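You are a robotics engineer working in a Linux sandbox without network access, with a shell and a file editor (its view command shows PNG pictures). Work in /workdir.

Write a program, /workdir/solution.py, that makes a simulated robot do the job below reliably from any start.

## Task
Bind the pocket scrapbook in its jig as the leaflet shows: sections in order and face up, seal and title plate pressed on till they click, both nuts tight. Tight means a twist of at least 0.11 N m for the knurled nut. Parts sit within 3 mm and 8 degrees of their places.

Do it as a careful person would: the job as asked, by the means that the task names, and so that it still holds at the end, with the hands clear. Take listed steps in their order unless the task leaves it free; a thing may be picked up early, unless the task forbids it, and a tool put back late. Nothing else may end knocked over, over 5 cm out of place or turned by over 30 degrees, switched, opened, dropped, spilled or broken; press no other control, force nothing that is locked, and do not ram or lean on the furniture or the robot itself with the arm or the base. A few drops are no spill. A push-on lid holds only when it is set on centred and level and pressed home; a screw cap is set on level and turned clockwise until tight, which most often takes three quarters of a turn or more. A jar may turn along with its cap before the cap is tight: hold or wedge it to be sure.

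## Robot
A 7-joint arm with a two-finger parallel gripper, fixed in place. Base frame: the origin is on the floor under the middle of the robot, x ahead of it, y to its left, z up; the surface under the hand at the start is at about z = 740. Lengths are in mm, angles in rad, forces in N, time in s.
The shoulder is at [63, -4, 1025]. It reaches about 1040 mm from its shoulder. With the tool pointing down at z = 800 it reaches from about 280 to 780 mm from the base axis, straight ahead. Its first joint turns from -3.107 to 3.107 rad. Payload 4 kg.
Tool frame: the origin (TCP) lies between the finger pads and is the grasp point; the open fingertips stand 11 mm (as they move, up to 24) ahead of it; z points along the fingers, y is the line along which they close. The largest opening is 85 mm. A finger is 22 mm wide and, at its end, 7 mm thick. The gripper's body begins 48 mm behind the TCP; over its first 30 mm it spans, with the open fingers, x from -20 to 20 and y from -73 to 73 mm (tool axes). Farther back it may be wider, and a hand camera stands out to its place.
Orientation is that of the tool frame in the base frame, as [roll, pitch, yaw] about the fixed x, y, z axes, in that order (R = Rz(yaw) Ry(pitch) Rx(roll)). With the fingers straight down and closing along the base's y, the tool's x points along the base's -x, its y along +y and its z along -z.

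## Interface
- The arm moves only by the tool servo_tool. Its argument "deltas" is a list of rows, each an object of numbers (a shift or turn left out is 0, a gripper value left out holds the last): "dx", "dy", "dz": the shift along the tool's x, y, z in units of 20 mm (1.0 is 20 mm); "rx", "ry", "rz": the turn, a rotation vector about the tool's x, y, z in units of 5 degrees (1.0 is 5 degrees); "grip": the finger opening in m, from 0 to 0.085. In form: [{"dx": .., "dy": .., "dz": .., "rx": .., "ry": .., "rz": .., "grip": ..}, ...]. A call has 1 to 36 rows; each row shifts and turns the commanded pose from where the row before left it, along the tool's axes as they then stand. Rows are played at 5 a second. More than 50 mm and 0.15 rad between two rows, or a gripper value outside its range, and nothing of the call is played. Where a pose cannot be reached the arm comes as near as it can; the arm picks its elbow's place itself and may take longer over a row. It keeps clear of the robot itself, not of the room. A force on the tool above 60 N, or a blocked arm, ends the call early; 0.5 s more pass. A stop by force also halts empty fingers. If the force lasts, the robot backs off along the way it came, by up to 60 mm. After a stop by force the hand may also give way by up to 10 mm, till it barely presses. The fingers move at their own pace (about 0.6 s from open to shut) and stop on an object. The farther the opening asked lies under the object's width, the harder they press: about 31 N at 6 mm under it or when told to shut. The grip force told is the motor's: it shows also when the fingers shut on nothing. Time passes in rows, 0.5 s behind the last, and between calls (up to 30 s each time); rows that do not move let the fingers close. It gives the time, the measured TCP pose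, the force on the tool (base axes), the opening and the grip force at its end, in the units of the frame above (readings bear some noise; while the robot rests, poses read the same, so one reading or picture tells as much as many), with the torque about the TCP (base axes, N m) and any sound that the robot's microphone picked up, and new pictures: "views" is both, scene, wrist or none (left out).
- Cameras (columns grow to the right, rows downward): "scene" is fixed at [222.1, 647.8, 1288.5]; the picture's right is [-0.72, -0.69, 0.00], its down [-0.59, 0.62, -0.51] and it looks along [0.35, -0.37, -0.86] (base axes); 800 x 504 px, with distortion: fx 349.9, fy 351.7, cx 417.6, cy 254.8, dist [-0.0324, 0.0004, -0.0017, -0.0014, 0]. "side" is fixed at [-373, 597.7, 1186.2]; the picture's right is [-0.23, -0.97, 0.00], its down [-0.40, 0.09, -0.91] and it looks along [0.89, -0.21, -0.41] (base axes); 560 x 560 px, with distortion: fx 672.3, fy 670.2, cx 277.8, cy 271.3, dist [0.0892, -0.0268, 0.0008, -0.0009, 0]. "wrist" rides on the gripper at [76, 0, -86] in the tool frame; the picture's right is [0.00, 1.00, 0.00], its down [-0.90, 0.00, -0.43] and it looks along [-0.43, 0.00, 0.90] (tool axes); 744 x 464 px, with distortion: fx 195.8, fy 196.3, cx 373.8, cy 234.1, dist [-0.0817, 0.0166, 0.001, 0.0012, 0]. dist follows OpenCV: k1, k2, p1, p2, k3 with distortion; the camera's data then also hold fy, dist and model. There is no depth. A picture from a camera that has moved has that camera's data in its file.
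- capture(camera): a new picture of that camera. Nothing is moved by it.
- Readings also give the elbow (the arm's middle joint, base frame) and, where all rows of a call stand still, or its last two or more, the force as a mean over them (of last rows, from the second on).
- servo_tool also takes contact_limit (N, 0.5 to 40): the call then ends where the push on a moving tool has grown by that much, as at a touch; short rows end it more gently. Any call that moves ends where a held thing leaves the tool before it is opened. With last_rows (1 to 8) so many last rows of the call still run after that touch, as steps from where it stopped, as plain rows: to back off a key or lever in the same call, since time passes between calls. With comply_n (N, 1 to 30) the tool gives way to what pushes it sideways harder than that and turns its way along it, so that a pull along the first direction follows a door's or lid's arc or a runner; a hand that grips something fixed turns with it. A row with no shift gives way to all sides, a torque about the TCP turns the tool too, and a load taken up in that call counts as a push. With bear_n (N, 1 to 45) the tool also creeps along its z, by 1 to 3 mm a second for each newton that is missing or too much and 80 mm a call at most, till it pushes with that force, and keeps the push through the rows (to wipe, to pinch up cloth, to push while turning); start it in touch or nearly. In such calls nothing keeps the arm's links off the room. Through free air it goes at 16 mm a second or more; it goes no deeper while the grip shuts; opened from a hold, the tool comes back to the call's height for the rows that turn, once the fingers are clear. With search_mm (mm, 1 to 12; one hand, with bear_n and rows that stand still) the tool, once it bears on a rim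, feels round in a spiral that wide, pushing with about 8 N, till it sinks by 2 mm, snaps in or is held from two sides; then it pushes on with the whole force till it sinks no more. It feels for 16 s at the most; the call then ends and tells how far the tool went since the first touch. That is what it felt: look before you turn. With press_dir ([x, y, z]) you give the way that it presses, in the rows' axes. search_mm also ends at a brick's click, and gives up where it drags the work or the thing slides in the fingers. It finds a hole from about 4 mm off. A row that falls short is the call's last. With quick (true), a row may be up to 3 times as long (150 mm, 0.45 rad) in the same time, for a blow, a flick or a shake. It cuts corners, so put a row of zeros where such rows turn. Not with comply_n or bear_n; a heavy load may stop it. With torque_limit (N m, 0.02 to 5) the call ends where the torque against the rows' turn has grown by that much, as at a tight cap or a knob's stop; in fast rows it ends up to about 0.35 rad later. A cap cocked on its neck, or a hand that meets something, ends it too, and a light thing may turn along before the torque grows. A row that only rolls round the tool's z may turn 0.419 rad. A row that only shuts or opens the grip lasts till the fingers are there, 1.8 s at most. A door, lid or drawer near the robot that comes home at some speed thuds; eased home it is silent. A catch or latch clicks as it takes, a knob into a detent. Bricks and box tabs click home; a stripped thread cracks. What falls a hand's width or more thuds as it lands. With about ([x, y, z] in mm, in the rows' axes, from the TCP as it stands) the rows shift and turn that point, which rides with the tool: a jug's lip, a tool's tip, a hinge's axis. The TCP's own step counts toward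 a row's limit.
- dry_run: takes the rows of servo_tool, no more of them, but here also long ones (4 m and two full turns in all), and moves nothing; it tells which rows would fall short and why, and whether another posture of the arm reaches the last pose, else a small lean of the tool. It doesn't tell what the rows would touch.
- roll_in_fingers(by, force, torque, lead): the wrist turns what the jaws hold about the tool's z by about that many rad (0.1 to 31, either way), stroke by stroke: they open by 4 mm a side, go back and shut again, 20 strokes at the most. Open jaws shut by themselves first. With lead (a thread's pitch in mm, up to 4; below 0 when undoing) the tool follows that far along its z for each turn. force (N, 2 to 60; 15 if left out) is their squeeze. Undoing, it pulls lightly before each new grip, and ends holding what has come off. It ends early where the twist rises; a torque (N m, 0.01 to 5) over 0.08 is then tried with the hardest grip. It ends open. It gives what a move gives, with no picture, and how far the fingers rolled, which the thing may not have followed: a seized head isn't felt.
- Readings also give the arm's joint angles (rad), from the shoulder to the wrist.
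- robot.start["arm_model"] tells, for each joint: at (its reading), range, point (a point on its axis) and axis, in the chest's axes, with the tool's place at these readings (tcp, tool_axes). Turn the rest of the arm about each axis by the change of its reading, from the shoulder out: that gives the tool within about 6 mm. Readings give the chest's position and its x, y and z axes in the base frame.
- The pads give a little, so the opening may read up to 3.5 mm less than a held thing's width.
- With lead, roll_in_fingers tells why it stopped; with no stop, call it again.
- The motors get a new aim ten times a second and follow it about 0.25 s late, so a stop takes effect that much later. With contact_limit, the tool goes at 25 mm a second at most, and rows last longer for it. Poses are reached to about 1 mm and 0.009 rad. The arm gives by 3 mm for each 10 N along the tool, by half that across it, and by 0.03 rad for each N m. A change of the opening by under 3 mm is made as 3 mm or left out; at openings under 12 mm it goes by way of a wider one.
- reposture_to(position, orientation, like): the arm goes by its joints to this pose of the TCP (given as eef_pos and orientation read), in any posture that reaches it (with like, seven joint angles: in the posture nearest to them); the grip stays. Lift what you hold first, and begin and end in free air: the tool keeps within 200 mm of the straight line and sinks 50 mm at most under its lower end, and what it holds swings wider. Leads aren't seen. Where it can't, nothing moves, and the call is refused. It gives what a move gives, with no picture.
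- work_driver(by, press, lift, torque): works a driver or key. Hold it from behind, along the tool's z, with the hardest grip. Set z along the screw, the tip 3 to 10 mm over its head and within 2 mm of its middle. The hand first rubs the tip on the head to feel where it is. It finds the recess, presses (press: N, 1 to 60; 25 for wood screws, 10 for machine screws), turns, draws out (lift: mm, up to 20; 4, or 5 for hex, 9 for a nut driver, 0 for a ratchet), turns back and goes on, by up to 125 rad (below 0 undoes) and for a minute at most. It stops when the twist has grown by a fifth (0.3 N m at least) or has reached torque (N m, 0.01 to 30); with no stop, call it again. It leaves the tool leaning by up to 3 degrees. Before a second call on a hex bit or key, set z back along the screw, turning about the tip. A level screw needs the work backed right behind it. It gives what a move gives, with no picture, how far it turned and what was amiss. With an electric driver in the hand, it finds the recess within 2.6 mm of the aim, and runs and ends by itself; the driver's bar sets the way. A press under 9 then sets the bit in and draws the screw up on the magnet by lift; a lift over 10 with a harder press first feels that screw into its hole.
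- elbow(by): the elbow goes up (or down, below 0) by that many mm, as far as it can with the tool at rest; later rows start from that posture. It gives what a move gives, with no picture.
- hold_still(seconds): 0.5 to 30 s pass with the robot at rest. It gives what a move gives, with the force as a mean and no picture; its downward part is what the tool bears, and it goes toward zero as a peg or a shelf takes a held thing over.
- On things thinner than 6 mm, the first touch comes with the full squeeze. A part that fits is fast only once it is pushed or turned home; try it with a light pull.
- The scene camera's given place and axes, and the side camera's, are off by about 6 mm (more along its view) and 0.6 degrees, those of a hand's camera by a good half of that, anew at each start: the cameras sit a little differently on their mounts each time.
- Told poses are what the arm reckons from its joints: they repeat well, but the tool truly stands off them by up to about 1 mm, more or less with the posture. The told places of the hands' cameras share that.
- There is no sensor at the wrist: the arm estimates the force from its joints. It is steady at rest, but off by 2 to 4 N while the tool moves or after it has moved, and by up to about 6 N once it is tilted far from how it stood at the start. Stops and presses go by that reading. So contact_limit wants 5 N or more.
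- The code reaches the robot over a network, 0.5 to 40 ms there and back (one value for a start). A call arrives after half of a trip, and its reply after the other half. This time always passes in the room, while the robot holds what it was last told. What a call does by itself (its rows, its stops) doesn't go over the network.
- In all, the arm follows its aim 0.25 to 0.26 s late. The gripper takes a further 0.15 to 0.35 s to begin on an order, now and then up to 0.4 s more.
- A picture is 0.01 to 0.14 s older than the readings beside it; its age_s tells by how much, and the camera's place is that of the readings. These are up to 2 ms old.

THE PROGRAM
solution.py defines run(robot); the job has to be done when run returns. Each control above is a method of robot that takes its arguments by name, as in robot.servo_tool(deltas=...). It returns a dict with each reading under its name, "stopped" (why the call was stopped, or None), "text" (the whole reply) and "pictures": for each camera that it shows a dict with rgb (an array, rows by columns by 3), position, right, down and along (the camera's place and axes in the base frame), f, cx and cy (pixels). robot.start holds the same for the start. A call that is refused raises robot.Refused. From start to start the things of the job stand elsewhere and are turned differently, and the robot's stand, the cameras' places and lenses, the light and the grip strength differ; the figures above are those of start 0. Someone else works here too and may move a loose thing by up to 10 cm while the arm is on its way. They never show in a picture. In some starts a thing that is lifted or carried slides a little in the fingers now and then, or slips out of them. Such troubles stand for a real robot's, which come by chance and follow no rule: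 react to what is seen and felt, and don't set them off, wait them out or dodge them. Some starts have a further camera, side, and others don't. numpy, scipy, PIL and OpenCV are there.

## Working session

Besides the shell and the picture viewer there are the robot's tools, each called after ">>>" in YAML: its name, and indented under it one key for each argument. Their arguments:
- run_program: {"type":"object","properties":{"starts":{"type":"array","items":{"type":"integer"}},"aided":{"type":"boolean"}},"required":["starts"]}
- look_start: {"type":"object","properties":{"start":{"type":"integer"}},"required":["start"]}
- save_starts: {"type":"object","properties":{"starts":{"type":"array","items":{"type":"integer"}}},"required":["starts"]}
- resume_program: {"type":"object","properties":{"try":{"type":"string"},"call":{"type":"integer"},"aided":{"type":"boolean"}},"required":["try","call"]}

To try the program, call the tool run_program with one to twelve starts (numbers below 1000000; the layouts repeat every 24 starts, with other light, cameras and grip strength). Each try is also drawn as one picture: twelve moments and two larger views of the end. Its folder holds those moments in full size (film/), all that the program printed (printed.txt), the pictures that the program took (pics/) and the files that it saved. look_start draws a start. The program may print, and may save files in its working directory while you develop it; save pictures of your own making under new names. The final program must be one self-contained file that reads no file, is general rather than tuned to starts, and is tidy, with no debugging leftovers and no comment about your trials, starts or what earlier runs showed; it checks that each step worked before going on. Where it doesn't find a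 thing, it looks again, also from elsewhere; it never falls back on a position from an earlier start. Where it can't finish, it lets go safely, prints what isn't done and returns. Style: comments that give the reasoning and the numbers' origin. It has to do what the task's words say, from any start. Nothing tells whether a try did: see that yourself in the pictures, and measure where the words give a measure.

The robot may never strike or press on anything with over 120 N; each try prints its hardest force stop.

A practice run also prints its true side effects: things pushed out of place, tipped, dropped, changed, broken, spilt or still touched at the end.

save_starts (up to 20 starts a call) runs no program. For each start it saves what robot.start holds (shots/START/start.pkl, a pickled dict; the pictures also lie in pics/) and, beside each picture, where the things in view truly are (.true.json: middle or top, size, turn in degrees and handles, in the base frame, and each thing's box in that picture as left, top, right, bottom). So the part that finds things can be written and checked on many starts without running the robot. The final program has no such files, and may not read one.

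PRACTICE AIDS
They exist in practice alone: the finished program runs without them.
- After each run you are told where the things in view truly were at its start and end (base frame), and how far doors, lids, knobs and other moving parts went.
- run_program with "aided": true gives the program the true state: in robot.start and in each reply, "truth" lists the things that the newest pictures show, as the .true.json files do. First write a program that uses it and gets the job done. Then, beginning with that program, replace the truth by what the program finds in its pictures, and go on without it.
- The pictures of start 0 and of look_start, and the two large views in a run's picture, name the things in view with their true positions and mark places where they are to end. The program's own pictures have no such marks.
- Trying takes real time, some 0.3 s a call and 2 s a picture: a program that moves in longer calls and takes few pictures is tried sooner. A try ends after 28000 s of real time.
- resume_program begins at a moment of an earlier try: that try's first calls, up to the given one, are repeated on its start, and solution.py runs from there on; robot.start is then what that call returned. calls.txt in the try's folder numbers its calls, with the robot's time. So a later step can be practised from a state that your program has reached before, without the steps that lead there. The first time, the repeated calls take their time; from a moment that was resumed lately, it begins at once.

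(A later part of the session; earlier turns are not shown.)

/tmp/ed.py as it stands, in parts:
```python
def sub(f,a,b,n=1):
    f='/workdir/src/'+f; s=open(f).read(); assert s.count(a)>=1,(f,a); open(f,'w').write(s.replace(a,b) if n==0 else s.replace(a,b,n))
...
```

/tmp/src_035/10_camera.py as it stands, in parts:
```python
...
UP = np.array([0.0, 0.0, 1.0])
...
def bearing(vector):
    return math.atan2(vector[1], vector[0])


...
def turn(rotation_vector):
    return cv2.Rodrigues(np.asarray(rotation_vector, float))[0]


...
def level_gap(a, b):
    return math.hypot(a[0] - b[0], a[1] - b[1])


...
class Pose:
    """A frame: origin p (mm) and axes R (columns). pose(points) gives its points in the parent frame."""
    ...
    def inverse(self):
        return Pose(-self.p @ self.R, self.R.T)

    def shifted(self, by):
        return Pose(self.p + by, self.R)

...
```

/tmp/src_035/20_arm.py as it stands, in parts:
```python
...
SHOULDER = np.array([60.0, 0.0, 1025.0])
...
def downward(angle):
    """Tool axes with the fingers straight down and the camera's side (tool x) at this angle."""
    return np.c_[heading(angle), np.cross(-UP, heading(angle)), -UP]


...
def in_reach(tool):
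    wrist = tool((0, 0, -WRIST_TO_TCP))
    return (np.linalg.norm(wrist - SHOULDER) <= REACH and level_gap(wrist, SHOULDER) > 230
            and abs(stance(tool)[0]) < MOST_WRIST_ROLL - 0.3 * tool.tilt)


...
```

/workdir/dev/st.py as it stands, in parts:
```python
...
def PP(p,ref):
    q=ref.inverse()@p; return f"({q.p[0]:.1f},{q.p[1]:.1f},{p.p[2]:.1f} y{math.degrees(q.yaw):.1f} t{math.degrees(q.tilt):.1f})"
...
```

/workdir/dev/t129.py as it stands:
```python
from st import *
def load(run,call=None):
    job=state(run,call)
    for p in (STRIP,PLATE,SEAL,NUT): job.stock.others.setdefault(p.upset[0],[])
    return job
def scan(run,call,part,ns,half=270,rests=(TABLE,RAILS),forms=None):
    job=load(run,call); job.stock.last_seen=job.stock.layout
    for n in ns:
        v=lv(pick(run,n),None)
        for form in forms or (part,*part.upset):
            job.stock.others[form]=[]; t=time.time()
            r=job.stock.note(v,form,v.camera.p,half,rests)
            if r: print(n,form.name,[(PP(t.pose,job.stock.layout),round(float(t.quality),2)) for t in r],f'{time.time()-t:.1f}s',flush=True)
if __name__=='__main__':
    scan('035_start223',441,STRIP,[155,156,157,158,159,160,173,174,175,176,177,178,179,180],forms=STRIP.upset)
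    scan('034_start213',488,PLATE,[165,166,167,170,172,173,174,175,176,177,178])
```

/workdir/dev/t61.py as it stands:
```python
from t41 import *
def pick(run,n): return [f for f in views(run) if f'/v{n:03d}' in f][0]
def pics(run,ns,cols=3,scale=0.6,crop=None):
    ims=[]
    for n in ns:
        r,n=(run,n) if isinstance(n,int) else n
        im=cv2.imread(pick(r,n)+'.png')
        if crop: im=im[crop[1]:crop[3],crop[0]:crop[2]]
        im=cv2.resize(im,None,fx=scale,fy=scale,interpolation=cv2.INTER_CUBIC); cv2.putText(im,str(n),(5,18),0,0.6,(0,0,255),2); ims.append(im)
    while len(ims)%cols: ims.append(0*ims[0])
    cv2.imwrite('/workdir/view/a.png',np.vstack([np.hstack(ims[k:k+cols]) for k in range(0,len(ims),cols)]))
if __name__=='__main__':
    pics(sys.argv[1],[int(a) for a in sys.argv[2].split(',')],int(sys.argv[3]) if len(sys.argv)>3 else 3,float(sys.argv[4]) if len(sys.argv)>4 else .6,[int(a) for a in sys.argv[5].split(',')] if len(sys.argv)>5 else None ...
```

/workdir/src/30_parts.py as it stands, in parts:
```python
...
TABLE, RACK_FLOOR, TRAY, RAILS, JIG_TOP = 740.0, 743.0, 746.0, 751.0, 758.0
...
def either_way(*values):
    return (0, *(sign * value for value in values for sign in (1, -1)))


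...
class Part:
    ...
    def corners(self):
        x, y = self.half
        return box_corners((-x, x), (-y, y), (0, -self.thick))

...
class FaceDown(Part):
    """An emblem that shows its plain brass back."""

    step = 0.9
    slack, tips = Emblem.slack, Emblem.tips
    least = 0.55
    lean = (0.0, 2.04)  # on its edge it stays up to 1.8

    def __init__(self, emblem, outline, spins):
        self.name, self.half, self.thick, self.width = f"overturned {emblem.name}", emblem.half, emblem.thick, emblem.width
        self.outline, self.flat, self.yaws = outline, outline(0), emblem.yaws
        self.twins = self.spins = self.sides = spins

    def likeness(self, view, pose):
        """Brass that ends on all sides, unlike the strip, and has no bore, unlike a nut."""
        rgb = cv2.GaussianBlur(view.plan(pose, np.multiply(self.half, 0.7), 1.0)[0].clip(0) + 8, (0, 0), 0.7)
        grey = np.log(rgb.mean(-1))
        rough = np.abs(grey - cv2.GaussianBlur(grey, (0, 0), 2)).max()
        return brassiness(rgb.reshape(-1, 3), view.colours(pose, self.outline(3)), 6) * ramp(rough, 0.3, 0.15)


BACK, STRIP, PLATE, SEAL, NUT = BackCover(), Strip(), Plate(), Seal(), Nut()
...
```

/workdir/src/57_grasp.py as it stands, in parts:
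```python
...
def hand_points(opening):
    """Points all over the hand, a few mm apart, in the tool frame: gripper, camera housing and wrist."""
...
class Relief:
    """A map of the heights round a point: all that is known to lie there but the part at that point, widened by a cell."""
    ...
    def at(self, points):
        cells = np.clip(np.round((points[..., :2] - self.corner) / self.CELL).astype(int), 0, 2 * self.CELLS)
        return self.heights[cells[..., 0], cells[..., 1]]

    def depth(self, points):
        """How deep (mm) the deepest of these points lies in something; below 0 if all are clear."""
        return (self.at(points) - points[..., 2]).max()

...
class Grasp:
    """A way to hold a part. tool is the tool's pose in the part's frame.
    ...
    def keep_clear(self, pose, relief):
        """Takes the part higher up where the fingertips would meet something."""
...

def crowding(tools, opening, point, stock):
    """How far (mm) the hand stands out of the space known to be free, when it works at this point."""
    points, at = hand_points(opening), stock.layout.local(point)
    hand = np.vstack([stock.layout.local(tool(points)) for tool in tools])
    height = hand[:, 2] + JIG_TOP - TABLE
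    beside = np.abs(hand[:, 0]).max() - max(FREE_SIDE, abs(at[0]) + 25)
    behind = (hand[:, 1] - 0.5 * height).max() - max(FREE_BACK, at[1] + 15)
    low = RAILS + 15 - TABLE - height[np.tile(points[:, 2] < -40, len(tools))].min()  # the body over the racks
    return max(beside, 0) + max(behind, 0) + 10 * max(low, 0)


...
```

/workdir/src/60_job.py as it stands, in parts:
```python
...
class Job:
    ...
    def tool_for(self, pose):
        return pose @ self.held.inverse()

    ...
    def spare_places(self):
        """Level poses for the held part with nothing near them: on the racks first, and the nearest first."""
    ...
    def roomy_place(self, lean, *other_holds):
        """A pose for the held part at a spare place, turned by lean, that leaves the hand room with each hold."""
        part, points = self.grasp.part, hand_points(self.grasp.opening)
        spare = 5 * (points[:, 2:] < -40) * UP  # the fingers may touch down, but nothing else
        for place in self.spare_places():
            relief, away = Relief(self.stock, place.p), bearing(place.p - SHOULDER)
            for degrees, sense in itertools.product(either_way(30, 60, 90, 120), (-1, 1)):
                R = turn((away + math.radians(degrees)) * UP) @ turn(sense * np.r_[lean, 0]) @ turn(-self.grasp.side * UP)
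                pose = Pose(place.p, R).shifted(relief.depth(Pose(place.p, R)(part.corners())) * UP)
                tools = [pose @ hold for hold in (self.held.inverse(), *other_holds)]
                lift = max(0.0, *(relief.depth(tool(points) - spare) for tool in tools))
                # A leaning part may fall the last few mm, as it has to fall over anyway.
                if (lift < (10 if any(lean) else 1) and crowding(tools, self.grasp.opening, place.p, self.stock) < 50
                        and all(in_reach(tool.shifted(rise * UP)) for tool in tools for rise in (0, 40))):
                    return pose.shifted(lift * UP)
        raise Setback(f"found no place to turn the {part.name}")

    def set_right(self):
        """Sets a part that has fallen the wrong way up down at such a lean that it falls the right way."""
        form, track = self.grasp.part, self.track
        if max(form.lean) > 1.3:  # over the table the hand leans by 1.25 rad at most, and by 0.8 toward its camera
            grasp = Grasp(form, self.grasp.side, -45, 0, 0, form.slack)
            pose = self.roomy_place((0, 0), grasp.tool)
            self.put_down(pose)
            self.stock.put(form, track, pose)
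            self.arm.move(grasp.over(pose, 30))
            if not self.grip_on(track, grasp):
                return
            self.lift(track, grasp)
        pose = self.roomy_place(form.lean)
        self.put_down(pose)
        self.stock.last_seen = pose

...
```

```bash
cd /workdir; cut -c1-220 runs/038_start213/log.txt
```

```text
[693 c489 v0] == press_on title plate cpu 1
[697 c493 v2]   bookfit 2 [0.21 0.04] -0.1 sup 0.67 shown 0.93
[701 c495 v3]   note title plate []
[701 c495 v3]   note overturned title plate []
[710 c497 v4]   note title plate []
[710 c497 v4]   note overturned title plate []
[720 c499 v5]   note title plate []
[720 c499 v5]   note overturned title plate []
[730 c501 v6]   note title plate []
[730 c501 v6]   note overturned title plate [('(47.1,-85.6,745.0 y0.4 t0.0)', 0.9)]
[746 c503 v7]   note overturned title plate [('(47.5,-85.7,745.0 y0.4 t0.0)', 0.9)]
[748 c505 v8]   locate q 0.0 (47.5,-85.7,745.0 y0.9 t0.0) from (47.5,-85.7,745.0 y0.4 t0.0)
[748 c505 v8]  DRAG overturned title plate (47.5,-85.7,745.0 y0.9 t0.0)
[750 c507 v9]   note overturned title plate [('(47.5,-85.9,744.9 y1.2 t0.0)', 0.9)]
[752 c509 v10]   locate q 0.0 (47.5,-85.9,745.0 y1.5 t0.0) from (47.5,-85.9,744.9 y1.2 t0.0)
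[752 c509 v10]  DRAG overturned title plate (47.5,-85.9,745.0 y1.5 t0.0)
[754 c511 v11]   note overturned title plate [('(47.8,-85.9,744.9 y1.8 t0.0)', 0.9)]
[756 c513 v12]   locate q 0.0 (47.8,-85.9,745.0 y1.8 t0.0) from (47.8,-85.9,744.9 y1.8 t0.0)
[756 c513 v12]  DRAG overturned title plate (47.8,-85.9,745.0 y1.8 t0.0)
[758 c515 v13]   note overturned title plate [('(48.0,-86.0,745.0 y1.9 t0.0)', 0.9)]
[760 c517 v14]   locate q 0.0 (48.0,-86.0,745.0 y1.9 t0.0) from (48.0,-86.0,745.0 y1.9 t0.0)
[760 c517 v14]  DRAG overturned title plate (48.0,-86.0,745.0 y1.9 t0.0)
[767 c519 v14]   feel drag True above goal 11.7 side [-0.22  0.08] F [-1.0, -0.1, 0.7]
[769 c520 v14]   wiped [24.99  0.72  0.  ] (81.6,-83.0,768.8 y42.9 t0.3) [-6.8, -0.3, 7.1]
[774 c524 v15]   note title plate []
[774 c524 v15]   note overturned title plate []
[783 c526 v16]   note title plate []
[783 c526 v16]   note overturned title plate []
[792 c528 v17]   note title plate []
[792 c528 v17]   note overturned title plate []
[801 c530 v18]   note title plate []
[801 c530 v18]   note overturned title plate [('(64.9,-84.1,745.0 y0.7 t0.0)', 0.98)]
[816 c532 v19]   note overturned title plate [('(65.5,-84.0,744.9 y0.2 t0.0)', 0.98)]
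[818 c534 v20]   locate q 0.0 (65.6,-84.0,745.0 y0.3 t0.0) from (65.5,-84.0,744.9 y0.2 t0.0)
[818 c534 v20]  DRAG overturned title plate (65.6,-84.0,745.0 y0.3 t0.0)
[825 c536 v20]   feel drag True above goal 11.6 side [-0.31  0.53] F [-2.2, -0.4, 0.7]
[827 c537 v20]   wiped [25.    0.04  0.  ] (89.8,-82.1,768.7 y42.0 t0.3) [-4.7, 0.3, 7.1]
[832 c541 v21]   note title plate []
[832 c541 v21]   note overturned title plate []
[840 c543 v22]   note title plate []
[840 c543 v22]   note overturned title plate [('(82.8,-83.0,745.0 y-0.5 t0.0)', 0.91)]
[851 c545 v23]   note overturned title plate [('(83.2,-82.9,744.9 y-0.2 t0.0)', 0.91)]
[853 c547 v24]   locate q 0.89 (83.2,-82.9,745.0 y0.4 t0.0) from (83.2,-82.9,744.9 y-0.2 t0.0)
[854 c548 v24]  grasp title plate (83.2,-82.9,745.0 y0.4 t0.0) side 0 lean [0. 0.] roll -41 cover 4.5 open 28 at [0. 0.] doubt 1.7
[857 c550 v24]   feel reach_down True above goal 9.9 side [0.36 0.16] F [-1.7, -1.1, 1.0]
[858 c551 v24]   reach_down True (83.2,-82.9,744.7 y0.4 t0.0) over goal 0.1
[860 c552 v24]   grip 8 17.8 [-1.9, -0.5, -0.5]
[860 c553 v25]   hold [-0.7   0.   -0.07] [-0.03 -0.17  0.05] seen [-1.6   0.    0.14] sup 0.85 0.89 op 17.8
[861 c554 v25]  SET RIGHT
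[861 c554 v25] SETBACK found no place to turn the overturned title plate
[861 c554 v25]  recover NoneType (83.1,-81.9,787.5 y0.4 t0.2) 17.8
[874 c557 v25]   feel put_down True above goal 4.7 side [0.28 0.12] F [-2.1, -0.6, 1.1]
[876 c559 v25]  SET ASIDE at (146.2,-136.7,748.0 y1.7 t0.0)
[881 c564 v27]   bookfit 2 [-0.21 -0.19] 0.1 sup 0.65 shown 0.93
[884 c566 v28]   note overturned title plate []
[891 c569 v29]   note overturned title plate [('(146.0,-136.8,747.9 y1.2 t0.0)', 0.91)]
[893 c571 v30]   locate q 0.86 (146.0,-136.8,748.0 y1.6 t0.0) from (146.0,-136.8,747.9 y1.2 t0.0)
[894 c572 v30]  grasp title plate (146.0,-136.8,748.0 y1.6 t0.0) side 180 lean [0. 0.] roll 148 cover 4.5 open 23 at [0. 0.] doubt 11.7
[897 c574 v30]   feel reach_down True above goal 11.1 side [-0.1  -0.29] F [-1.2, -1.1, -0.4]
[898 c575 v30]   reach_down True (146.0,-136.8,748.7 y1.6 t0.0) over goal -0.7
[899 c576 v30]   grip 8 17.8 [-1.1, -0.7, -0.4]
[899 c577 v31]   hold [-0.09  0.   -0.23] [ 0.09  0.   -0.05] seen [-0.09 -0.   -0.09] sup 0.76 0.76 op 17.8
[900 c578 v31]  SET RIGHT
[900 c578 v31] SETBACK found no place to turn the overturned title plate
[900 c578 v31]  recover NoneType (145.8,-136.9,788.2 y-178.4 t0.1) 17.8
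[912 c581 v31]   feel put_down True above goal 4.8 side [-0.06 -0.31] F [-0.7, 0.9, 1.1]
[914 c583 v31]  SET ASIDE at (146.2,-136.7,748.0 y1.7 t0.0)
[924 c588 v33]   bookfit 2 [0.36 0.16] -0.5 sup 0.64 shown 0.93
[926 c590 v34]   note overturned title plate []
[934 c593 v35]   note overturned title plate [('(146.0,-137.2,747.8 y1.2 t0.0)', 0.91)]
[936 c595 v36]   locate q 0.87 (146.0,-137.2,748.0 y1.3 t0.0) from (146.0,-137.2,747.8 y1.2 t0.0)
[937 c596 v36]  grasp title plate (146.0,-137.2,748.0 y1.3 t0.0) side 180 lean [0. 0.] roll 148 cover 4.5 open 23 at [0. 0.] doubt 11.7
[941 c599 v36]   feel reach_down True above goal 11.2 side [0.15 0.1 ] F [-1.8, 0.6, -0.1]
[942 c600 v36]   reach_down True (146.0,-137.2,748.8 y1.3 t0.0) over goal -0.7
[943 c601 v36]   grip 8 17.8 [-1.8, 1.5, -0.6]
[943 c602 v37]   hold [-0.02  0.   -0.63] [ 0.09 -0.11 -0.29] seen [-0.41  0.   -0.64] sup 0.86 0.84 op 17.8
[944 c603 v37]  SET RIGHT
[944 c603 v37] SETBACK found no place to turn the overturned title plate
[944 c603 v37]  recover NoneType (146.3,-136.5,788.2 y-178.5 t0.1) 17.8
[955 c606 v37]   feel put_down True above goal 4.8 side [0.48 0.29] F [-2.3, -0.3, 1.6]
[958 c608 v37]  SET ASIDE at (146.2,-136.7,748.0 y1.7 t0.0)
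[967 c613 v39]   bookfit 2 [-0.26 -0.04] 0.2 sup 0.67 shown 0.93
[969 c615 v40]   note overturned title plate [('(146.4,-136.4,748.1 y-0.3 t0.0)', 0.91)]
[971 c617 v41]   locate q 0.67 (146.4,-136.4,748.0 y1.4 t0.0) from (146.4,-136.4,748.1 y-0.3 t0.0)
[972 c618 v41]  grasp title plate (146.4,-136.4,748.0 y1.4 t0.0) side 0 lean [0. 0.] roll -32 cover 4.5 open 28 at [0. 0.] doubt 1.7
[976 c621 v41]   feel reach_down True above goal 10.9 side [0.28 0.19] F [-0.8, -0.7, -0.1]
[977 c622 v41]   reach_down True (146.4,-136.4,748.7 y1.4 t0.0) over goal 0.1
[978 c623 v41]   grip 8 17.8 [-0.4, 1.1, -1.2]
[978 c624 v42]   hold [-0.56  0.   -0.16] [-0.02  0.23  0.02] seen [-0.6 -0.  -0.1] sup 0.89 0.89 op 17.8
[979 c625 v42]  SET RIGHT
[979 c625 v42] SETBACK found no place to turn the overturned title plate
[979 c625 v42]  recover NoneType (146.6,-136.4,788.0 y1.4 t0.2) 17.8
[991 c628 v42]   feel put_down True above goal 4.5 side [0.05 0.32] F [-0.8, 0.4, 1.1]
[993 c630 v42]  SET ASIDE at (146.2,-136.7,748.0 y1.7 t0.0)
[998 c635 v44]   bookfit 2 [-0.   -0.14] 0.2 sup 0.66 shown 0.93
[1000 c637 v45]   note overturned title plate [('(147.5,-135.9,748.0 y0.1 t0.0)', 0.91)]
[1002 c639 v46]   locate q 0.6 (147.6,-135.9,749.6 y2.8 t0.0) from (147.5,-135.9,748.0 y0.1 t0.0)
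[1003 c640 v46]  grasp title plate (147.6,-135.9,749.6 y2.8 t0.0) side 0 lean [0. 0.] roll -30 cover 4.5 open 28 at [0. 0.] doubt 1.7
[1006 c642 v46]   feel reach_down True above goal 9.3 side [-0.13  0.51] F [-3.0, -0.4, 0.9]
[1007 c643 v46]   reach_down True (147.6,-135.9,748.7 y2.8 t0.0) over goal -0.7
[1008 c644 v46]   grip 8 17.8 [-2.5, 0.8, -0.5]
[1008 c645 v47]   hold [0.07 0.   0.43] [-0.21 -0.11  0.17] seen [-0.73 -0.    0.66] sup 0.95 0.98 op 17.8
[1010 c646 v47]  SET RIGHT
[1010 c646 v47] SETBACK found no place to turn the overturned title plate
[1010 c646 v47]  recover NoneType (148.1,-135.7,787.0 y2.6 t0.2) 17.8
[1021 c649 v47]   feel put_down True above goal 4.9 side [-0.13  0.39] F [-2.6, 0.7, 0.4]
[1023 c651 v47]  SET ASIDE at (146.2,-136.7,748.0 y1.7 t0.0)
[1029 c656 v49]   bookfit 2 [ 0.17 -0.01] 0.2 sup 0.68 shown 0.93
[1031 c658 v50]   note overturned title plate []
[1039 c661 v51]   note overturned title plate [('(145.0,-136.5,747.9 y1.4 t0.0)', 0.91)]
[1041 c663 v52]   locate q 0.91 (145.0,-136.5,748.0 y1.5 t0.0) from (145.0,-136.5,747.9 y1.4 t0.0)
[1042 c664 v52]  grasp title plate (145.0,-136.5,748.0 y1.5 t0.0) side 180 lean [0. 0.] roll 148 cover 4.5 open 23 at [0. 0.] doubt 11.7
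[1045 c666 v52]   feel reach_down True above goal 11.3 side [-0.48 -0.82] F [-2.3, -1.1, 0.1]
[1046 c667 v52]   reach_down True (145.0,-136.5,748.9 y1.5 t0.0) over goal -0.8
[1047 c668 v52]   grip 8 17.8 [-2.4, -0.6, -0.3]
[1047 c669 v53]   hold [ 0.33 -0.    0.37] [ 0.09 -0.11 -0.02] seen [0.21 0.   0.48] sup 0.94 0.9 op 17.8
[1048 c670 v53]  SET RIGHT
[1048 c670 v53] SETBACK found no place to turn the overturned title plate
[1048 c670 v53]  recover NoneType (145.4,-136.5,787.4 y-178.5 t0.1) 17.8
[1060 c673 v53]   feel put_down True above goal 4.8 side [-0.58 -0.7 ] F [-1.8, 0.5, -0.1]
[1062 c675 v53]  SET ASIDE at (146.2,-136.7,748.0 y1.7 t0.0)
[1071 c680 v55]   bookfit 2 [0.14 0.09] -0.4 sup 0.68 shown 0.93
[1073 c682 v56]   note overturned title plate []
[1081 c685 v57]   note overturned title plate [('(146.0,-137.5,747.8 y0.8 t0.0)', 0.91)]
[1083 c687 v58]   locate q 0.83 (146.0,-137.5,748.0 y1.1 t0.0) from (146.0,-137.5,747.8 y0.8 t0.0)
[1084 c688 v58]  grasp title plate (146.0,-137.5,748.0 y1.1 t0.0) side 180 lean [0. 0.] roll 148 cover 4.5 open 23 at [0. 0.] doubt 11.7
[1087 c690 v58]   feel reach_down True above goal 11.1 side [-0.53  0.13] F [-0.2, -0.4, 0.8]
[1088 c691 v58]   reach_down True (146.0,-137.5,748.7 y1.1 t0.0) over goal 0.4
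[1089 c692 v58]   grip 8 17.8 [-0.3, -0.3, -0.6]
[1089 c693 v59]   hold [ 0.45 -0.   -0.43] [ 0.02 -0.06  0.36] seen [ 0.88  0.   -0.35] sup 0.95 0.98 op 17.8
[1090 c694 v59]  SET RIGHT
[1090 c694 v59] SETBACK found no place to turn the overturned title plate
[1090 c694 v59]  recover NoneType (145.8,-138.0,787.8 y-179.3 t0.1) 17.8
[1102 c697 v59]   feel put_down True above goal 4.5 side [-0.64  0.12] F [-1.3, 1.3, 0.3]
[1104 c699 v59]  SET ASIDE at (146.2,-136.7,748.0 y1.7 t0.0)
[1114 c704 v61]   bookfit 2 [-0.33  0.06] 0.3 sup 0.65 shown 0.93
[1116 c706 v62]   note overturned title plate []
[1123 c709 v63]   note overturned title plate [('(145.6,-136.4,747.8 y0.7 t0.0)', 0.91)]
[1125 c711 v64]   locate q 0.8 (145.6,-136.4,748.0 y1.0 t0.0) from (145.6,-136.4,747.8 y0.7 t0.0)
[1126 c712 v64]  grasp title plate (145.6,-136.4,748.0 y1.0 t0.0) side 180 lean [0. 0.] roll 148 cover 4.5 open 23 at [0. 0.] doubt 11.7
[1129 c714 v64]   feel reach_down True above goal 11.1 side [-0.04  0.24] F [-1.3, 1.0, 0.7]
[1130 c715 v64]   reach_down True (145.6,-136.4,748.7 y1.0 t0.0) over goal 0.4
[1132 c716 v64]   grip 8 17.8 [-1.1, 0.8, -1.1]
[1132 c717 v65]   hold [ 0.01 -0.   -0.43] [0.02 0.06 0.05] seen [ 0.66 -0.   -0.38] sup 0.98 0.93 op 17.8
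[1133 c718 v65]  SET RIGHT
[1133 c718 v65] SETBACK found no place to turn the overturned title plate
[1133 c718 v65]  recover NoneType (145.5,-136.2,788.2 y-179.0 t0.1) 17.8
[1143 c721 v65]   feel put_down True above goal 4.7 side [-0.04 -0.28] F [-1.5, 0.5, 0.0]
[1146 c723 v65]  SET ASIDE at (146.2,-136.7,748.0 y1.7 t0.0)
[1155 c728 v67]   bookfit 2 [ 0.17 -0.12] -0.1 sup 0.68 shown 0.93
[1157 c730 v68]   note overturned title plate []
[1165 c733 v69]   note overturned title plate [('(145.9,-136.9,747.9 y1.3 t0.0)', 0.91)]
[1167 c735 v70]   locate q 0.82 (145.7,-136.9,749.9 y0.5 t0.0) from (145.9,-136.9,747.9 y1.3 t0.0)
[1168 c736 v70]  grasp title plate (145.7,-136.9,749.9 y0.5 t0.0) side 180 lean [0. 0.] roll 147 cover 4.5 open 23 at [0. 0.] doubt 11.7
[1172 c739 v70]   feel reach_down True above goal 9.1 side [-0.6  -0.35] F [-1.9, -1.4, 1.4]
[1173 c740 v70]   reach_down True (145.7,-136.9,748.6 y0.5 t0.0) over goal -0.7
[1174 c741 v70]   grip 8 17.8 [-2.3, -0.8, -1.0]
[1174 c742 v71]   hold [ 0.5  -0.    0.37] [-0.09  0.    0.19] seen [1.35 0.   0.58] sup 0.88 0.92 op 17.8
[1175 c743 v71]  SET RIGHT
[1175 c743 v71] SETBACK found no place to turn the overturned title plate
[1175 c743 v71]  recover NoneType (145.3,-136.8,787.7 y-179.7 t0.1) 17.8
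[1186 c746 v71]   feel put_down True above goal 4.6 side [ 0.03 -0.03] F [-3.0, -0.4, 0.7]
[1189 c748 v71]  SET ASIDE at (146.2,-136.7,748.0 y1.7 t0.0)
[1197 c750 v71] TOO LONG
```

```bash
cd /workdir/dev; cat st.py; cat > t131.py <<'E'
from t129 import *
job=load('034_start213',488); form=PLATE.upset[0]
job.stock.others[PLATE]=[]
g=Grasp(form,0,0,0,0,5); job.grasp=g; job.held=g.tool.inverse()
job.arm.pose=job.arm.aim=job.stock.layout@Pose((83,-82,30),downward(0))
g2=Grasp(form,0,-45,0,0,5)
print('g2',g2.tool.p,g2.cover,g2.tool.R.round(2))
points=hand_points(g.opening); spare=5*(points[:,2:]<-40)*UP
for k,place in enumerate(job.spare_places()):
    if k>3: break
    relief=Relief(job.stock,place.p); away=bearing(place.p-SHOULDER)
    print(PP(place,job.stock.layout))
    for deg in either_way(30,60,90,120):
        R=turn((away+math.radians(deg))*UP)
        pose=Pose(place.p,R).shifted(relief.depth(Pose(place.p,R)(form.corners()))*UP)
        tools=[pose@h for h in (job.held.inverse(),g2.tool)]
        print(' ',deg,round(pose.p[2],1),[round(relief.depth(t(points)-spare),1) for t in tools],round(crowding(tools,g.opening,place.p,job.stock)),[in_reach(t) for t in tools], [points[(relief.at(t(points))-(t(points)-spare)[:,2]).argmax()].round() for t in tools])
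E
python t131.py
```

```text
from t61 import *
import pickle
_PARTS={p.name:p for p in [v for v in list(globals().values()) if isinstance(v,Part)]+BOARDS+[f for q in (STRIP,PLATE,SEAL,NUT) for f in q.upset]}
G=globals()
def state(run,call=None):
    fs=sorted(glob.glob(f'/workdir/runs/{run}/state*.pkl'),key=lambda f:int(f.split('state')[-1][:-4]))
    f=[f for f in fs if call is None or int(f.split('state')[-1][:-4])<=call][-1]
    class U(pickle.Unpickler):
        def persistent_load(self,n): return G[n[2:]] if n[:2]=='C:' else None if n in('ROBOT','REPLY') else [] if n=='VIEWS' else _PARTS[n]
    return U(open(f,'rb')).load()
def PP(p,ref):
    q=ref.inverse()@p; return f"({q.p[0]:.1f},{q.p[1]:.1f},{p.p[2]:.1f} y{math.degrees(q.yaw):.1f} t{math.degrees(q.tilt):.1f})"
def overlay(job,v,z=743,half=(400,230),step=0.6,at=(0,0)):
    lay=job.stock.layout; c=(lay@Pose((*at,0))).at_height(z); rgb,_,_=v.plan(c,half,step); im=np.ascontiguousarray(rgb[::-1,:,::-1].clip(0,255).astype(np.uint8))
    def px(p): q=c.local(p); return (int(round((q[0]+half[0])/step)),int(round((half[1]-q[1])/step)))
    for pose,h in job.stock.blocks(np.zeros(3)):
        if abs(pose.p[2]-z)<1:
            pts=[px(pose((a*h[0],b*h[1],0))) for a,b in((1,1),(1,-1),(-1,-1),(-1,1))]; cv2.polylines(im,[np.array(pts)],True,(255,0,0),1)
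    return im
g2 [ 9.36  0.   12.64] 10.333630944789016 [[ 0.71  0.   -0.71]
 [ 0.   -1.    0.  ]
 [-0.71  0.   -0.71]]
(146.2,-136.7,748.0 y1.7 t0.0)
  0 748.0 [np.float64(-0.8), np.float64(7.0)] 230 [True, np.False_] [array([-11., -14.,  24.]), array([ 11., -14.,  24.])]
  30 748.0 [np.float64(-0.8), np.float64(13.0)] 230 [True, np.False_] [array([-11., -14.,  24.]), array([100.,  25., -75.])]
  -30 748.0 [np.float64(-0.8), np.float64(7.0)] 230 [True, np.False_] [array([-11., -14.,  24.]), array([ 11., -14.,  24.])]
  60 748.0 [np.float64(-0.8), np.float64(7.0)] 230 [True, np.False_] [array([-11., -14.,  24.]), array([ 11., -14.,  24.])]
  -60 748.0 [np.float64(-0.8), np.float64(13.0)] 230 [True, np.False_] [array([-11., -14.,  24.]), array([100., -25., -75.])]
  90 748.0 [np.float64(-0.8), np.float64(15.2)] 230 [True, True] [array([-11., -14.,  24.]), array([100., -25., -82.])]
  -90 748.0 [np.float64(-0.8), np.float64(7.0)] 230 [True, True] [array([-11., -14.,  24.]), array([ 11., -14.,  24.])]
  120 748.0 [np.float64(-0.8), np.float64(55.5)] 230 [True, True] [array([-11., -14.,  24.]), array([100.,  25., -96.])]
  -120 748.0 [np.float64(-0.8), np.float64(7.0)] 230 [True, True] [array([-11., -14.,  24.]), array([ 11., -14.,  24.])]
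(142.0,3.2,748.0 y1.7 t0.0)
  0 748.0 [np.float64(-0.8), np.float64(7.0)] 230 [True, np.False_] [array([-11., -14.,  24.]), array([ 11., -14.,  24.])]
  30 748.0 [np.float64(-0.8), np.float64(7.0)] 230 [True, np.False_] [array([-11., -14.,  24.]), array([ 11., -14.,  24.])]
  -30 748.0 [np.float64(-0.8), np.float64(13.0)] 230 [True, np.False_] [array([-11., -14.,  24.]), array([100., -12., -75.])]
  60 748.0 [np.float64(-0.8), np.float64(7.0)] 230 [True, np.False_] [array([-11., -14.,  24.]), array([ 11., -14.,  24.])]
  -60 748.0 [np.float64(-0.8), np.float64(13.0)] 230 [True, np.False_] [array([-11., -14.,  24.]), array([100.,  -6., -75.])]
  90 748.0 [np.float64(-0.8), np.float64(11.2)] 230 [True, np.False_] [array([-11., -14.,  24.]), array([ 88., -25., -75.])]
  -90 748.0 [np.float64(-0.8), np.float64(13.0)] 230 [True, np.False_] [array([-11., -14.,  24.]), array([100.,  -6., -75.])]
  120 748.0 [np.float64(-0.8), np.float64(70.0)] 230 [True, True] [array([-11., -14.,  24.]), array([100., -25., -75.])]
  -120 748.0 [np.float64(-0.8), np.float64(7.0)] 230 [True, True] [array([-11., -14.,  24.]), array([ 11., -14.,  24.])]
(234.1,-134.1,748.0 y1.7 t0.0)
  0 748.0 [np.float64(-0.8), np.float64(7.0)] 291 [True, np.False_] [array([-11., -14.,  24.]), array([ 11., -14.,  24.])]
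  30 748.0 [np.float64(-0.8), np.float64(13.0)] 230 [True, np.False_] [array([-11., -14.,  24.]), array([100.,  25., -75.])]
  -30 748.0 [np.float64(-0.8), np.float64(7.0)] 317 [True, np.False_] [array([-11., -14.,  24.]), array([ 11., -14.,  24.])]
  60 748.0 [np.float64(-0.8), np.float64(7.0)] 230 [True, np.False_] [array([-11., -14.,  24.]), array([ 11., -14.,  24.])]
  -60 748.0 [np.float64(-0.8), np.float64(7.0)] 289 [True, np.False_] [array([-11., -14.,  24.]), array([ 11., -14.,  24.])]
  90 748.0 [np.float64(-0.8), np.float64(13.0)] 230 [True, np.False_] [array([-11., -14.,  24.]), array([100., -25., -75.])]
  -90 748.0 [np.float64(-0.8), np.float64(7.0)] 230 [True, np.False_] [array([-11., -14.,  24.]), array([ 11., -14.,  24.])]
  120 748.0 [np.float64(-0.8), np.float64(7.0)] 230 [True, True] [array([-11., -14.,  24.]), array([ 11., -14.,  24.])]
  -120 748.0 [np.float64(-0.8), np.float64(7.0)] 230 [True, True] [array([-11., -14.,  24.]), array([ 11., -14.,  24.])]
(230.0,5.9,748.0 y1.7 t0.0)
  0 748.0 [np.float64(-0.8), np.float64(7.0)] 269 [np.False_, np.False_] [array([-11., -14.,  24.]), array([ 11., -14.,  24.])]
  30 748.0 [np.float64(-0.8), np.float64(7.0)] 230 [np.False_, np.False_] [array([-11., -14.,  24.]), array([ 11., -14.,  24.])]
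  -30 748.0 [np.float64(-0.8), np.float64(7.0)] 310 [np.False_, np.False_] [array([-11., -14.,  24.]), array([ 11., -14.,  24.])]
  60 748.0 [np.float64(-0.8), np.float64(7.0)] 230 [np.False_, np.False_] [array([-11., -14.,  24.]), array([ 11., -14.,  24.])]
  -60 748.0 [np.float64(-0.8), np.float64(7.0)] 298 [np.False_, np.False_] [array([-11., -14.,  24.]), array([ 11., -14.,  24.])]
  90 748.0 [np.float64(-0.8), np.float64(7.0)] 230 [np.False_, np.False_] [array([-11., -14.,  24.]), array([ 11., -14.,  24.])]
  -90 748.0 [np.float64(-0.8), np.float64(13.0)] 235 [np.False_, np.False_] [array([-11., -14.,  24.]), array([100., -19., -75.])]
  120 748.0 [np.float64(-0.8), np.float64(7.0)] 230 [np.False_, True] [array([-11., -14.,  24.]), array([ 11., -14.,  24.])]
  -120 748.0 [np.float64(-0.8), np.float64(7.0)] 230 [np.False_, True] [array([-11., -14.,  24.]), array([ 11., -14.,  24.])]
```

```bash
cd /workdir; cat > /tmp/e.py <<'E'
import sys; sys.path.insert(0,'/tmp')
from ed import *
f='57_grasp.py'
sub(f,'def crowding(tools, opening, point, stock):','def crowding(tools, opening, point, stock, headroom=15.0):')
sub(f,'low = RAILS + 15 - TABLE','low = RAILS + headroom - TABLE')
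f='60_job.py'
sub(f,'crowding(tools, self.grasp.opening, place.p, self.stock) < 50','crowding(tools, self.grasp.opening, place.p, self.stock, 5) < 20')
sub(f,'''        if max(form.lean) > 1.3:  # over the table the hand leans by 1.25 rad at most, and by 0.8 toward its camera
            grasp = Grasp(form, self.grasp.side, -45, 0, 0, form.slack)
''','''        if max(form.lean) > 1.3:  # over the table the hand leans by 1.3 rad at most, and by 0.7 toward its camera
            grasp, pose = Grasp(form, self.grasp.side, -40, 0, 0, form.slack), next(self.spare_places(), track.pose)
            grasp.keep_clear(pose, Relief(self.stock, pose.p))
''')
sub('30_parts.py','lean = (0.0, 2.04)','lean = (0.0, 1.98)')
E
python /tmp/e.py; bash dev/build.sh; cd dev; cat > t131.py <<'E'
from t129 import *
for run in sorted(glob.glob('/workdir/runs/03[45]_*')):
    run=run.split('/')[-1]
    job=load(run)
    out=[]
    for part in (PLATE,SEAL,NUT,STRIP):
        form=part.upset[0]
        g=Grasp(form,form.sides[0],0,0,0,5); job.grasp=g; job.held=g.tool.inverse()
        job.arm.pose=job.arm.aim=job.stock.layout@Pose((83,-82,30),downward(0)); t=time.time()
        try:
            if max(form.lean)>1.3:
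                g2=Grasp(form,g.side,-40,0,0,5); pose=next(job.spare_places()); g2.keep_clear(pose,Relief(job.stock,pose.p))
                p=job.roomy_place((0,0),g2.tool); out.append(PP(p,job.stock.layout))
                job.grasp=g2; job.held=g2.tool.inverse()
            p=job.roomy_place(form.lean); out.append(PP(job.tool_for(p),job.stock.layout)+f' low {p(form.corners())[:,2].min():.0f} {time.time()-t:.0f}s')
        except Setback as e: out.append('FAIL '+part.name)
    print(run[4:],*out,flush=True)
E
python t131.py
```

```text
2480 solution.py
start193 (125.0,-109.2,748.0 y-53.5 t0.0) FAIL title plate (125.0,-109.2,750.0 y-53.5 t0.0) FAIL seal (117.4,-114.8,764.5 y36.5 t60.2) low 747 0s (119.7,-102.0,772.0 y36.5 t31.5) low 743 0s
start201 (158.7,-112.6,748.0 y114.5 t0.0) FAIL title plate (158.7,-112.6,750.0 y114.5 t0.0) FAIL seal (153.2,-120.3,764.5 y54.5 t60.2) low 747 0s (151.4,-107.4,780.0 y54.5 t31.5) low 751 0s
start204 (172.1,-42.3,748.0 y85.0 t0.0) FAIL title plate (172.1,-42.3,750.0 y85.0 t0.0) FAIL seal (166.7,-50.0,764.5 y55.0 t60.2) low 747 0s (164.8,-37.2,780.0 y55.0 t31.5) low 751 0s
start205 (154.2,-107.3,748.0 y127.2 t0.0) FAIL title plate (154.2,-107.3,750.0 y127.2 t0.0) FAIL seal (146.7,-113.0,764.5 y37.2 t60.2) low 747 0s (148.8,-100.2,772.0 y37.2 t31.5) low 743 0s
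start206 (117.4,-111.6,748.0 y93.1 t0.0) FAIL title plate (117.4,-111.6,750.0 y93.1 t0.0) FAIL seal (113.1,-120.0,764.5 y63.1 t60.2) low 747 0s (109.4,-107.5,780.0 y63.1 t31.5) low 751 0s
start207 (150.7,-84.0,748.0 y109.9 t0.0) FAIL title plate (150.7,-84.0,750.0 y109.9 t0.0) FAIL seal (144.6,-91.2,764.5 y49.9 t60.2) low 747 0s (143.9,-78.2,780.0 y49.9 t31.5) low 751 0s
start208 (112.5,-145.9,748.0 y40.6 t0.0) FAIL title plate (112.5,-145.9,750.0 y40.6 t0.0) FAIL seal (109.4,-154.8,764.5 y70.6 t60.2) low 747 0s (106.7,-139.1,772.0 y40.6 t31.5) low 743 0s
start209 (156.2,-129.4,748.0 y103.3 t0.0) FAIL title plate (156.2,-129.4,750.0 y103.3 t0.0) FAIL seal (149.3,-135.8,764.5 y43.3 t60.2) low 747 0s (150.1,-122.9,778.4 y43.3 t31.5) low 749 0s
start211 (115.2,-143.8,748.0 y88.6 t0.0) FAIL title plate (115.2,-143.8,750.0 y88.6 t0.0) FAIL seal (106.9,-148.4,764.5 y28.6 t60.2) low 747 0s (110.9,-136.0,780.0 y28.6 t31.5) low 751 0s
start212 (121.7,-11.0,748.0 y-43.5 t0.0) FAIL title plate (121.7,-11.0,750.0 y-43.5 t0.0) FAIL seal (119.5,-20.2,764.5 y76.5 t60.2) low 747 0s (115.2,-4.8,776.5 y46.5 t31.5) low 748 0s
start213 (146.2,-136.7,748.0 y123.2 t0.0) FAIL title plate (146.2,-136.7,750.0 y123.2 t0.0) FAIL seal (138.3,-141.9,764.5 y33.2 t60.2) low 747 0s (141.3,-129.2,772.0 y33.2 t31.5) low 743 0s
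start214 (103.7,-16.7,748.0 y-45.9 t0.0) FAIL title plate (103.7,-16.7,750.0 y-45.9 t0.0) FAIL seal (106.0,-25.8,764.5 y104.1 t60.2) low 747 0s (109.9,-23.1,780.0 y44.1 t31.5) low 751 0s
start216 (111.8,-135.8,748.0 y94.9 t0.0) FAIL title plate (111.8,-135.8,750.0 y94.9 t0.0) FAIL seal (104.1,-141.2,764.5 y34.9 t60.2) low 747 0s (106.7,-128.4,772.0 y34.9 t31.5) low 743 0s
start217 (124.9,-108.5,748.0 y-53.4 t0.0) FAIL title plate (124.9,-108.5,750.0 y-53.4 t0.0) FAIL seal (117.3,-114.1,764.5 y36.6 t60.2) low 747 0s (119.6,-101.3,772.0 y36.6 t31.5) low 743 0s
start218 (157.3,-83.5,748.0 y126.6 t0.0) FAIL title plate (157.3,-83.5,750.0 y126.6 t0.0) FAIL seal (149.7,-89.1,764.5 y36.6 t60.2) low 747 0s (152.0,-76.3,772.0 y36.6 t31.5) low 743 0s
start219 (120.6,-90.6,748.0 y4.2 t0.0) FAIL title plate (120.6,-90.6,750.0 y4.2 t0.0) FAIL seal (116.5,-99.1,764.5 y64.2 t60.2) low 747 0s (128.6,-94.5,772.0 y64.2 t31.5) low 743 0s
start220 (147.2,-63.1,748.0 y-56.2 t0.0) FAIL title plate (147.2,-63.1,750.0 y-56.2 t0.0) FAIL seal (139.3,-68.3,764.5 y33.8 t60.2) low 747 0s (142.2,-55.7,772.0 y33.8 t31.5) low 743 0s
start221 (132.0,-106.6,748.0 y94.4 t0.0) FAIL title plate (132.0,-106.6,750.0 y94.4 t0.0) FAIL seal (124.2,-111.9,764.5 y34.4 t60.2) low 747 0s (127.0,-99.2,780.0 y34.4 t31.5) low 751 0s
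start222 (105.7,-117.9,748.0 y96.9 t0.0) FAIL title plate (105.7,-117.9,750.0 y96.9 t0.0) FAIL seal (98.1,-123.6,764.5 y36.9 t60.2) low 747 0s (100.3,-110.8,788.5 y36.9 t31.5) low 760 0s
start223 (152.6,-26.8,748.7 y132.6 t0.0) FAIL title plate (152.6,-26.8,750.9 y132.6 t0.0) FAIL seal (145.6,-33.2,764.5 y42.6 t60.2) low 747 0s (146.6,-20.3,780.0 y42.6 t31.5) low 751 0s
start224 (133.5,-92.1,748.0 y-45.4 t0.0) FAIL title plate (133.5,-92.1,750.0 y-45.4 t0.0) FAIL seal (126.7,-98.7,764.5 y44.6 t60.2) low 747 0s (127.2,-85.8,772.0 y44.6 t31.5) low 743 0s
start225 (160.4,-112.6,748.0 y114.6 t0.0) FAIL title plate (160.4,-112.6,750.0 y114.6 t0.0) FAIL seal (154.9,-120.3,764.5 y54.6 t60.2) low 747 0s (153.1,-107.5,780.0 y54.6 t31.5) low 751 0s
start226 (131.4,-90.1,748.0 y-5.8 t0.0) FAIL title plate (131.4,-90.1,750.0 y-5.8 t0.0) FAIL seal (125.9,-97.7,764.5 y54.2 t60.2) low 747 0s (124.2,-84.8,780.0 y54.2 t31.5) low 751 0s
start227 (189.4,-131.4,748.0 y125.2 t0.0) FAIL title plate (189.4,-131.4,750.0 y125.2 t0.0) FAIL seal (181.7,-136.8,764.5 y35.2 t60.2) low 747 0s (184.3,-124.1,772.0 y35.2 t31.5) low 743 0s
```

```bash
cd /workdir/dev; cat > t132.py <<'E'
from t129 import *
job=load('034_start213',488); form=PLATE.upset[0]
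job.stock.others[PLATE]=[]
job.arm.pose=job.arm.aim=job.stock.layout@Pose((83,-82,30),downward(0))
g=Grasp(form,0,-40,0,0,5); job.grasp=g; pose=next(job.spare_places()); g.keep_clear(pose,Relief(job.stock,pose.p)); job.held=g.tool.inverse()
points=hand_points(g.opening); spare=5*(points[:,2:]<-40)*UP
print(g.cover)
for k,place in enumerate(job.spare_places()):
    if k>2: break
    relief=Relief(job.stock,place.p); away=bearing(place.p-SHOULDER)
    print(PP(place,job.stock.layout))
    for deg,sense in itertools.product(either_way(30,60,90,120),(-1,1)):
        R=turn((away+math.radians(deg))*UP)@turn(sense*np.r_[form.lean,0])
        pose=Pose(place.p,R).shifted(relief.depth(Pose(place.p,R)(form.corners()))*UP)
        tools=[pose@job.held.inverse()]
        if tools[0].tilt>1.6: continue
        print(' ',deg,sense,round(pose.p[2],1),round(tools[0].tilt,2),[round(relief.depth(t(points)-spare),1) for t in tools],round(crowding(tools,g.opening,place.p,job.stock,5)),[in_reach(t) for t in tools], [points[(relief.at(t(points))-(t(points)-spare)[:,2]).argmax()].round() for t in tools], round(level_gap(tools[0]((0,0,-309.5)),SHOULDER)))
E
python t132.py; grep -n "def hand_hulls" -A22 ../src/10_camera.py
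```

```text
2.7323340733621073
(146.2,-136.7,748.0 y1.7 t0.0)
  0 -1 756.8 1.28 [np.float64(5.6)] 149 [True] [array([-11.,  25.,   1.])] 291
  0 1 756.8 0.46 [np.float64(309.5)] 3142 [np.False_] [array([  37.,   25., -310.])] 764
  30 -1 756.8 1.28 [np.float64(5.6)] 149 [True] [array([-11.,  27.,   1.])] 370
  30 1 756.8 0.46 [np.float64(314.2)] 3147 [np.False_] [array([  48.,    0., -310.])] 748
  -30 -1 756.8 1.28 [np.float64(9.9)] 149 [True] [array([-38., -11., -75.])] 370
  -30 1 756.8 0.46 [np.float64(307.9)] 3142 [np.False_] [array([  34.,  -34., -310.])] 748
  60 -1 756.8 1.28 [np.float64(4.9)] 149 [True] [array([-12., -28.,  -7.])] 528
  60 1 756.8 0.46 [np.float64(306.2)] 3160 [np.False_] [array([  48.,    0., -310.])] 700
  -60 -1 756.8 1.28 [np.float64(57.3)] 149 [True] [array([ -48.,    0., -160.])] 528
  -60 1 756.8 0.46 [np.float64(311.1)] 3142 [np.False_] [array([  41.,  -17., -310.])] 700
  90 -1 756.8 1.28 [np.float64(6.3)] 149 [True] [array([-19.,  29., -42.])] 689
  90 1 756.8 0.46 [np.float64(353.5)] 3142 [np.False_] [array([   8.,  -44., -310.])] 629
  -90 -1 756.8 1.28 [np.float64(50.9)] 149 [True] [array([ -34.,   34., -135.])] 689
  -90 1 756.8 0.46 [np.float64(303.2)] 3142 [np.False_] [array([  48.,    0., -310.])] 629
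  120 -1 756.8 1.28 [np.float64(14.9)] 195 [np.False_] [array([-38.,  11., -75.])] 818
  120 1 756.8 0.46 [np.float64(353.5)] 3142 [np.False_] [array([   8.,   28., -310.])] 549
  -120 -1 756.8 1.28 [np.float64(14.9)] 149 [np.False_] [array([-38., -34., -75.])] 818
  -120 1 756.8 0.46 [np.float64(303.2)] 3142 [np.False_] [array([  48.,    0., -310.])] 549
(142.0,3.2,748.0 y1.7 t0.0)
  0 -1 756.8 1.28 [np.float64(69.2)] 149 [True] [array([-38., -45., -84.])] 374
  0 1 756.8 0.46 [np.float64(303.2)] 3257 [np.False_] [array([  48.,    0., -310.])] 848
  30 -1 756.8 1.28 [np.float64(14.9)] 149 [True] [array([-38.,  11., -75.])] 446
  30 1 756.8 0.46 [np.float64(303.2)] 3293 [np.False_] [array([  48.,    0., -310.])] 831
  -30 -1 756.8 1.28 [np.float64(77.4)] 149 [True] [array([ -48.,    0., -135.])] 446
  -30 1 756.8 0.46 [np.float64(311.9)] 3196 [np.False_] [array([  43.,  -13., -310.])] 831
  60 -1 756.8 1.28 [np.float64(14.9)] 149 [True] [array([-38., -11., -75.])] 601
  60 1 756.8 0.46 [np.float64(303.2)] 3295 [np.False_] [array([  48.,    0., -310.])] 782
  -60 -1 756.8 1.28 [np.float64(71.9)] 149 [True] [array([-38.,  45., -75.])] 601
  -60 1 756.8 0.46 [np.float64(314.2)] 3142 [np.False_] [array([  48.,    0., -310.])] 782
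  90 -1 756.8 1.28 [np.float64(14.9)] 149 [np.False_] [array([-38., -34., -75.])] 764
  90 1 756.8 0.46 [np.float64(317.3)] 3264 [np.False_] [array([  39.,  -21., -310.])] 710
  -90 -1 756.8 1.28 [np.float64(56.4)] 210 [np.False_] [array([-20.,  68., -69.])] 764
  -90 1 756.8 0.46 [np.float64(311.9)] 3142 [np.False_] [array([  43.,   13., -310.])] 710
  120 -1 756.8 1.28 [np.float64(14.9)] 206 [np.False_] [array([-38.,   0., -75.])] 897
  120 1 756.8 0.46 [np.float64(369.6)] 3205 [np.False_] [array([  44.,   -8., -310.])] 631
  -120 -1 756.8 1.28 [np.float64(5.3)] 278 [np.False_] [array([-12., -26.,  -3.])] 897
  -120 1 756.8 0.46 [np.float64(306.2)] 3142 [np.False_] [array([  48.,    0., -310.])] 631
(234.1,-134.1,748.0 y1.7 t0.0)
  0 -1 756.8 1.28 [np.float64(14.9)] 149 [True] [array([-38., -11., -75.])] 367
  0 1 756.8 0.46 [np.float64(311.9)] 3144 [np.False_] [array([  43.,   13., -310.])] 841
  30 -1 756.8 1.28 [np.float64(6.3)] 149 [True] [array([-19., -44., -42.])] 440
  30 1 756.8 0.46 [np.float64(313.4)] 3145 [np.False_] [array([  46.,   -4., -310.])] 824
  -30 -1 756.8 1.28 [np.float64(14.9)] 149 [True] [array([-38.,  45., -75.])] 440
  -30 1 756.8 0.46 [np.float64(308.7)] 3164 [np.False_] [array([  36.,   30., -310.])] 824
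  60 -1 756.8 1.28 [np.float64(4.9)] 149 [True] [array([-12.,  28.,  -7.])] 595
  60 1 756.8 0.46 [np.float64(306.2)] 3163 [np.False_] [array([  48.,    0., -310.])] 775
  -60 -1 756.8 1.28 [np.float64(43.0)] 149 [True] [array([ -48.,    0., -210.])] 595
  -60 1 756.8 0.46 [np.float64(309.5)] 3143 [np.False_] [array([  37.,  -25., -310.])] 775
  90 -1 756.8 1.28 [np.float64(6.3)] 172 [np.False_] [array([-19.,  44., -42.])] 757
  90 1 756.8 0.46 [np.float64(314.2)] 3147 [np.False_] [array([  48.,    0., -310.])] 704
  -90 -1 756.8 1.28 [np.float64(14.9)] 149 [np.False_] [array([-38., -22., -75.])] 757
  -90 1 756.8 0.46 [np.float64(303.2)] 3142 [np.False_] [array([  48.,    0., -310.])] 704
  120 -1 756.8 1.28 [np.float64(14.9)] 274 [np.False_] [array([-38.,  22., -75.])] 890
  120 1 756.8 0.46 [np.float64(309.5)] 3142 [np.False_] [array([  37.,  -25., -310.])] 624
  -120 -1 756.8 1.28 [np.float64(14.9)] 149 [np.False_] [array([-38., -45., -75.])] 890
  -120 1 756.8 0.46 [np.float64(303.2)] 3142 [np.False_] [array([  48.,    0., -310.])] 624
117:def hand_hulls(opening):
118-    """Convex pieces that cover the gripper, in the tool frame: body, then pad, back and links of each finger."""
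119-    tip, half = fingertip(opening), opening / 2
120-    hulls = [np.vstack([box_corners((-16, 16), (-35, 35), (-49,)), box_corners((-38, 38), (-45, 45), (-75, -100))])]
121-    for side in (-1, 1):
122-        def span(x, inner, outer, *zs):
123-            return box_corners((-x, x), (side * inner, side * outer), zs)
124-
125-        knuckle = span(14, half + 6, half + 16, tip - 38)
126-        hulls += [span(11, half, half + 7.5, tip, tip - 38), np.vstack([span(8, half + 6, half + 10, tip - 8), knuckle]),
127-                  np.vstack([knuckle, span(19, half + 5, half + 22, tip - 50), span(20, 8, 64 + half / 4, -62, -90)])]
128-    return hulls
129-
130-
131-class View:
132-    """One picture and its camera. mount is the found error of the hand camera's told pose, in its own axes."""
133-
134-    def __init__(self, picture, mount=np.zeros(6), tool=None, opening=0.0):
135-        self.rgb = np.asarray(picture["rgb"], np.float32)
136-        u, _, vt = np.linalg.svd(np.array([picture["right"], picture["down"], picture["along"]], float).T)
137-        self.told = Pose(picture["position"], u @ vt)
138-        self.focal = np.array([picture["f"], picture.get("fy", picture["f"])], float)
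139-        self.middle = np.array([picture["cx"], picture["cy"]], float)
```

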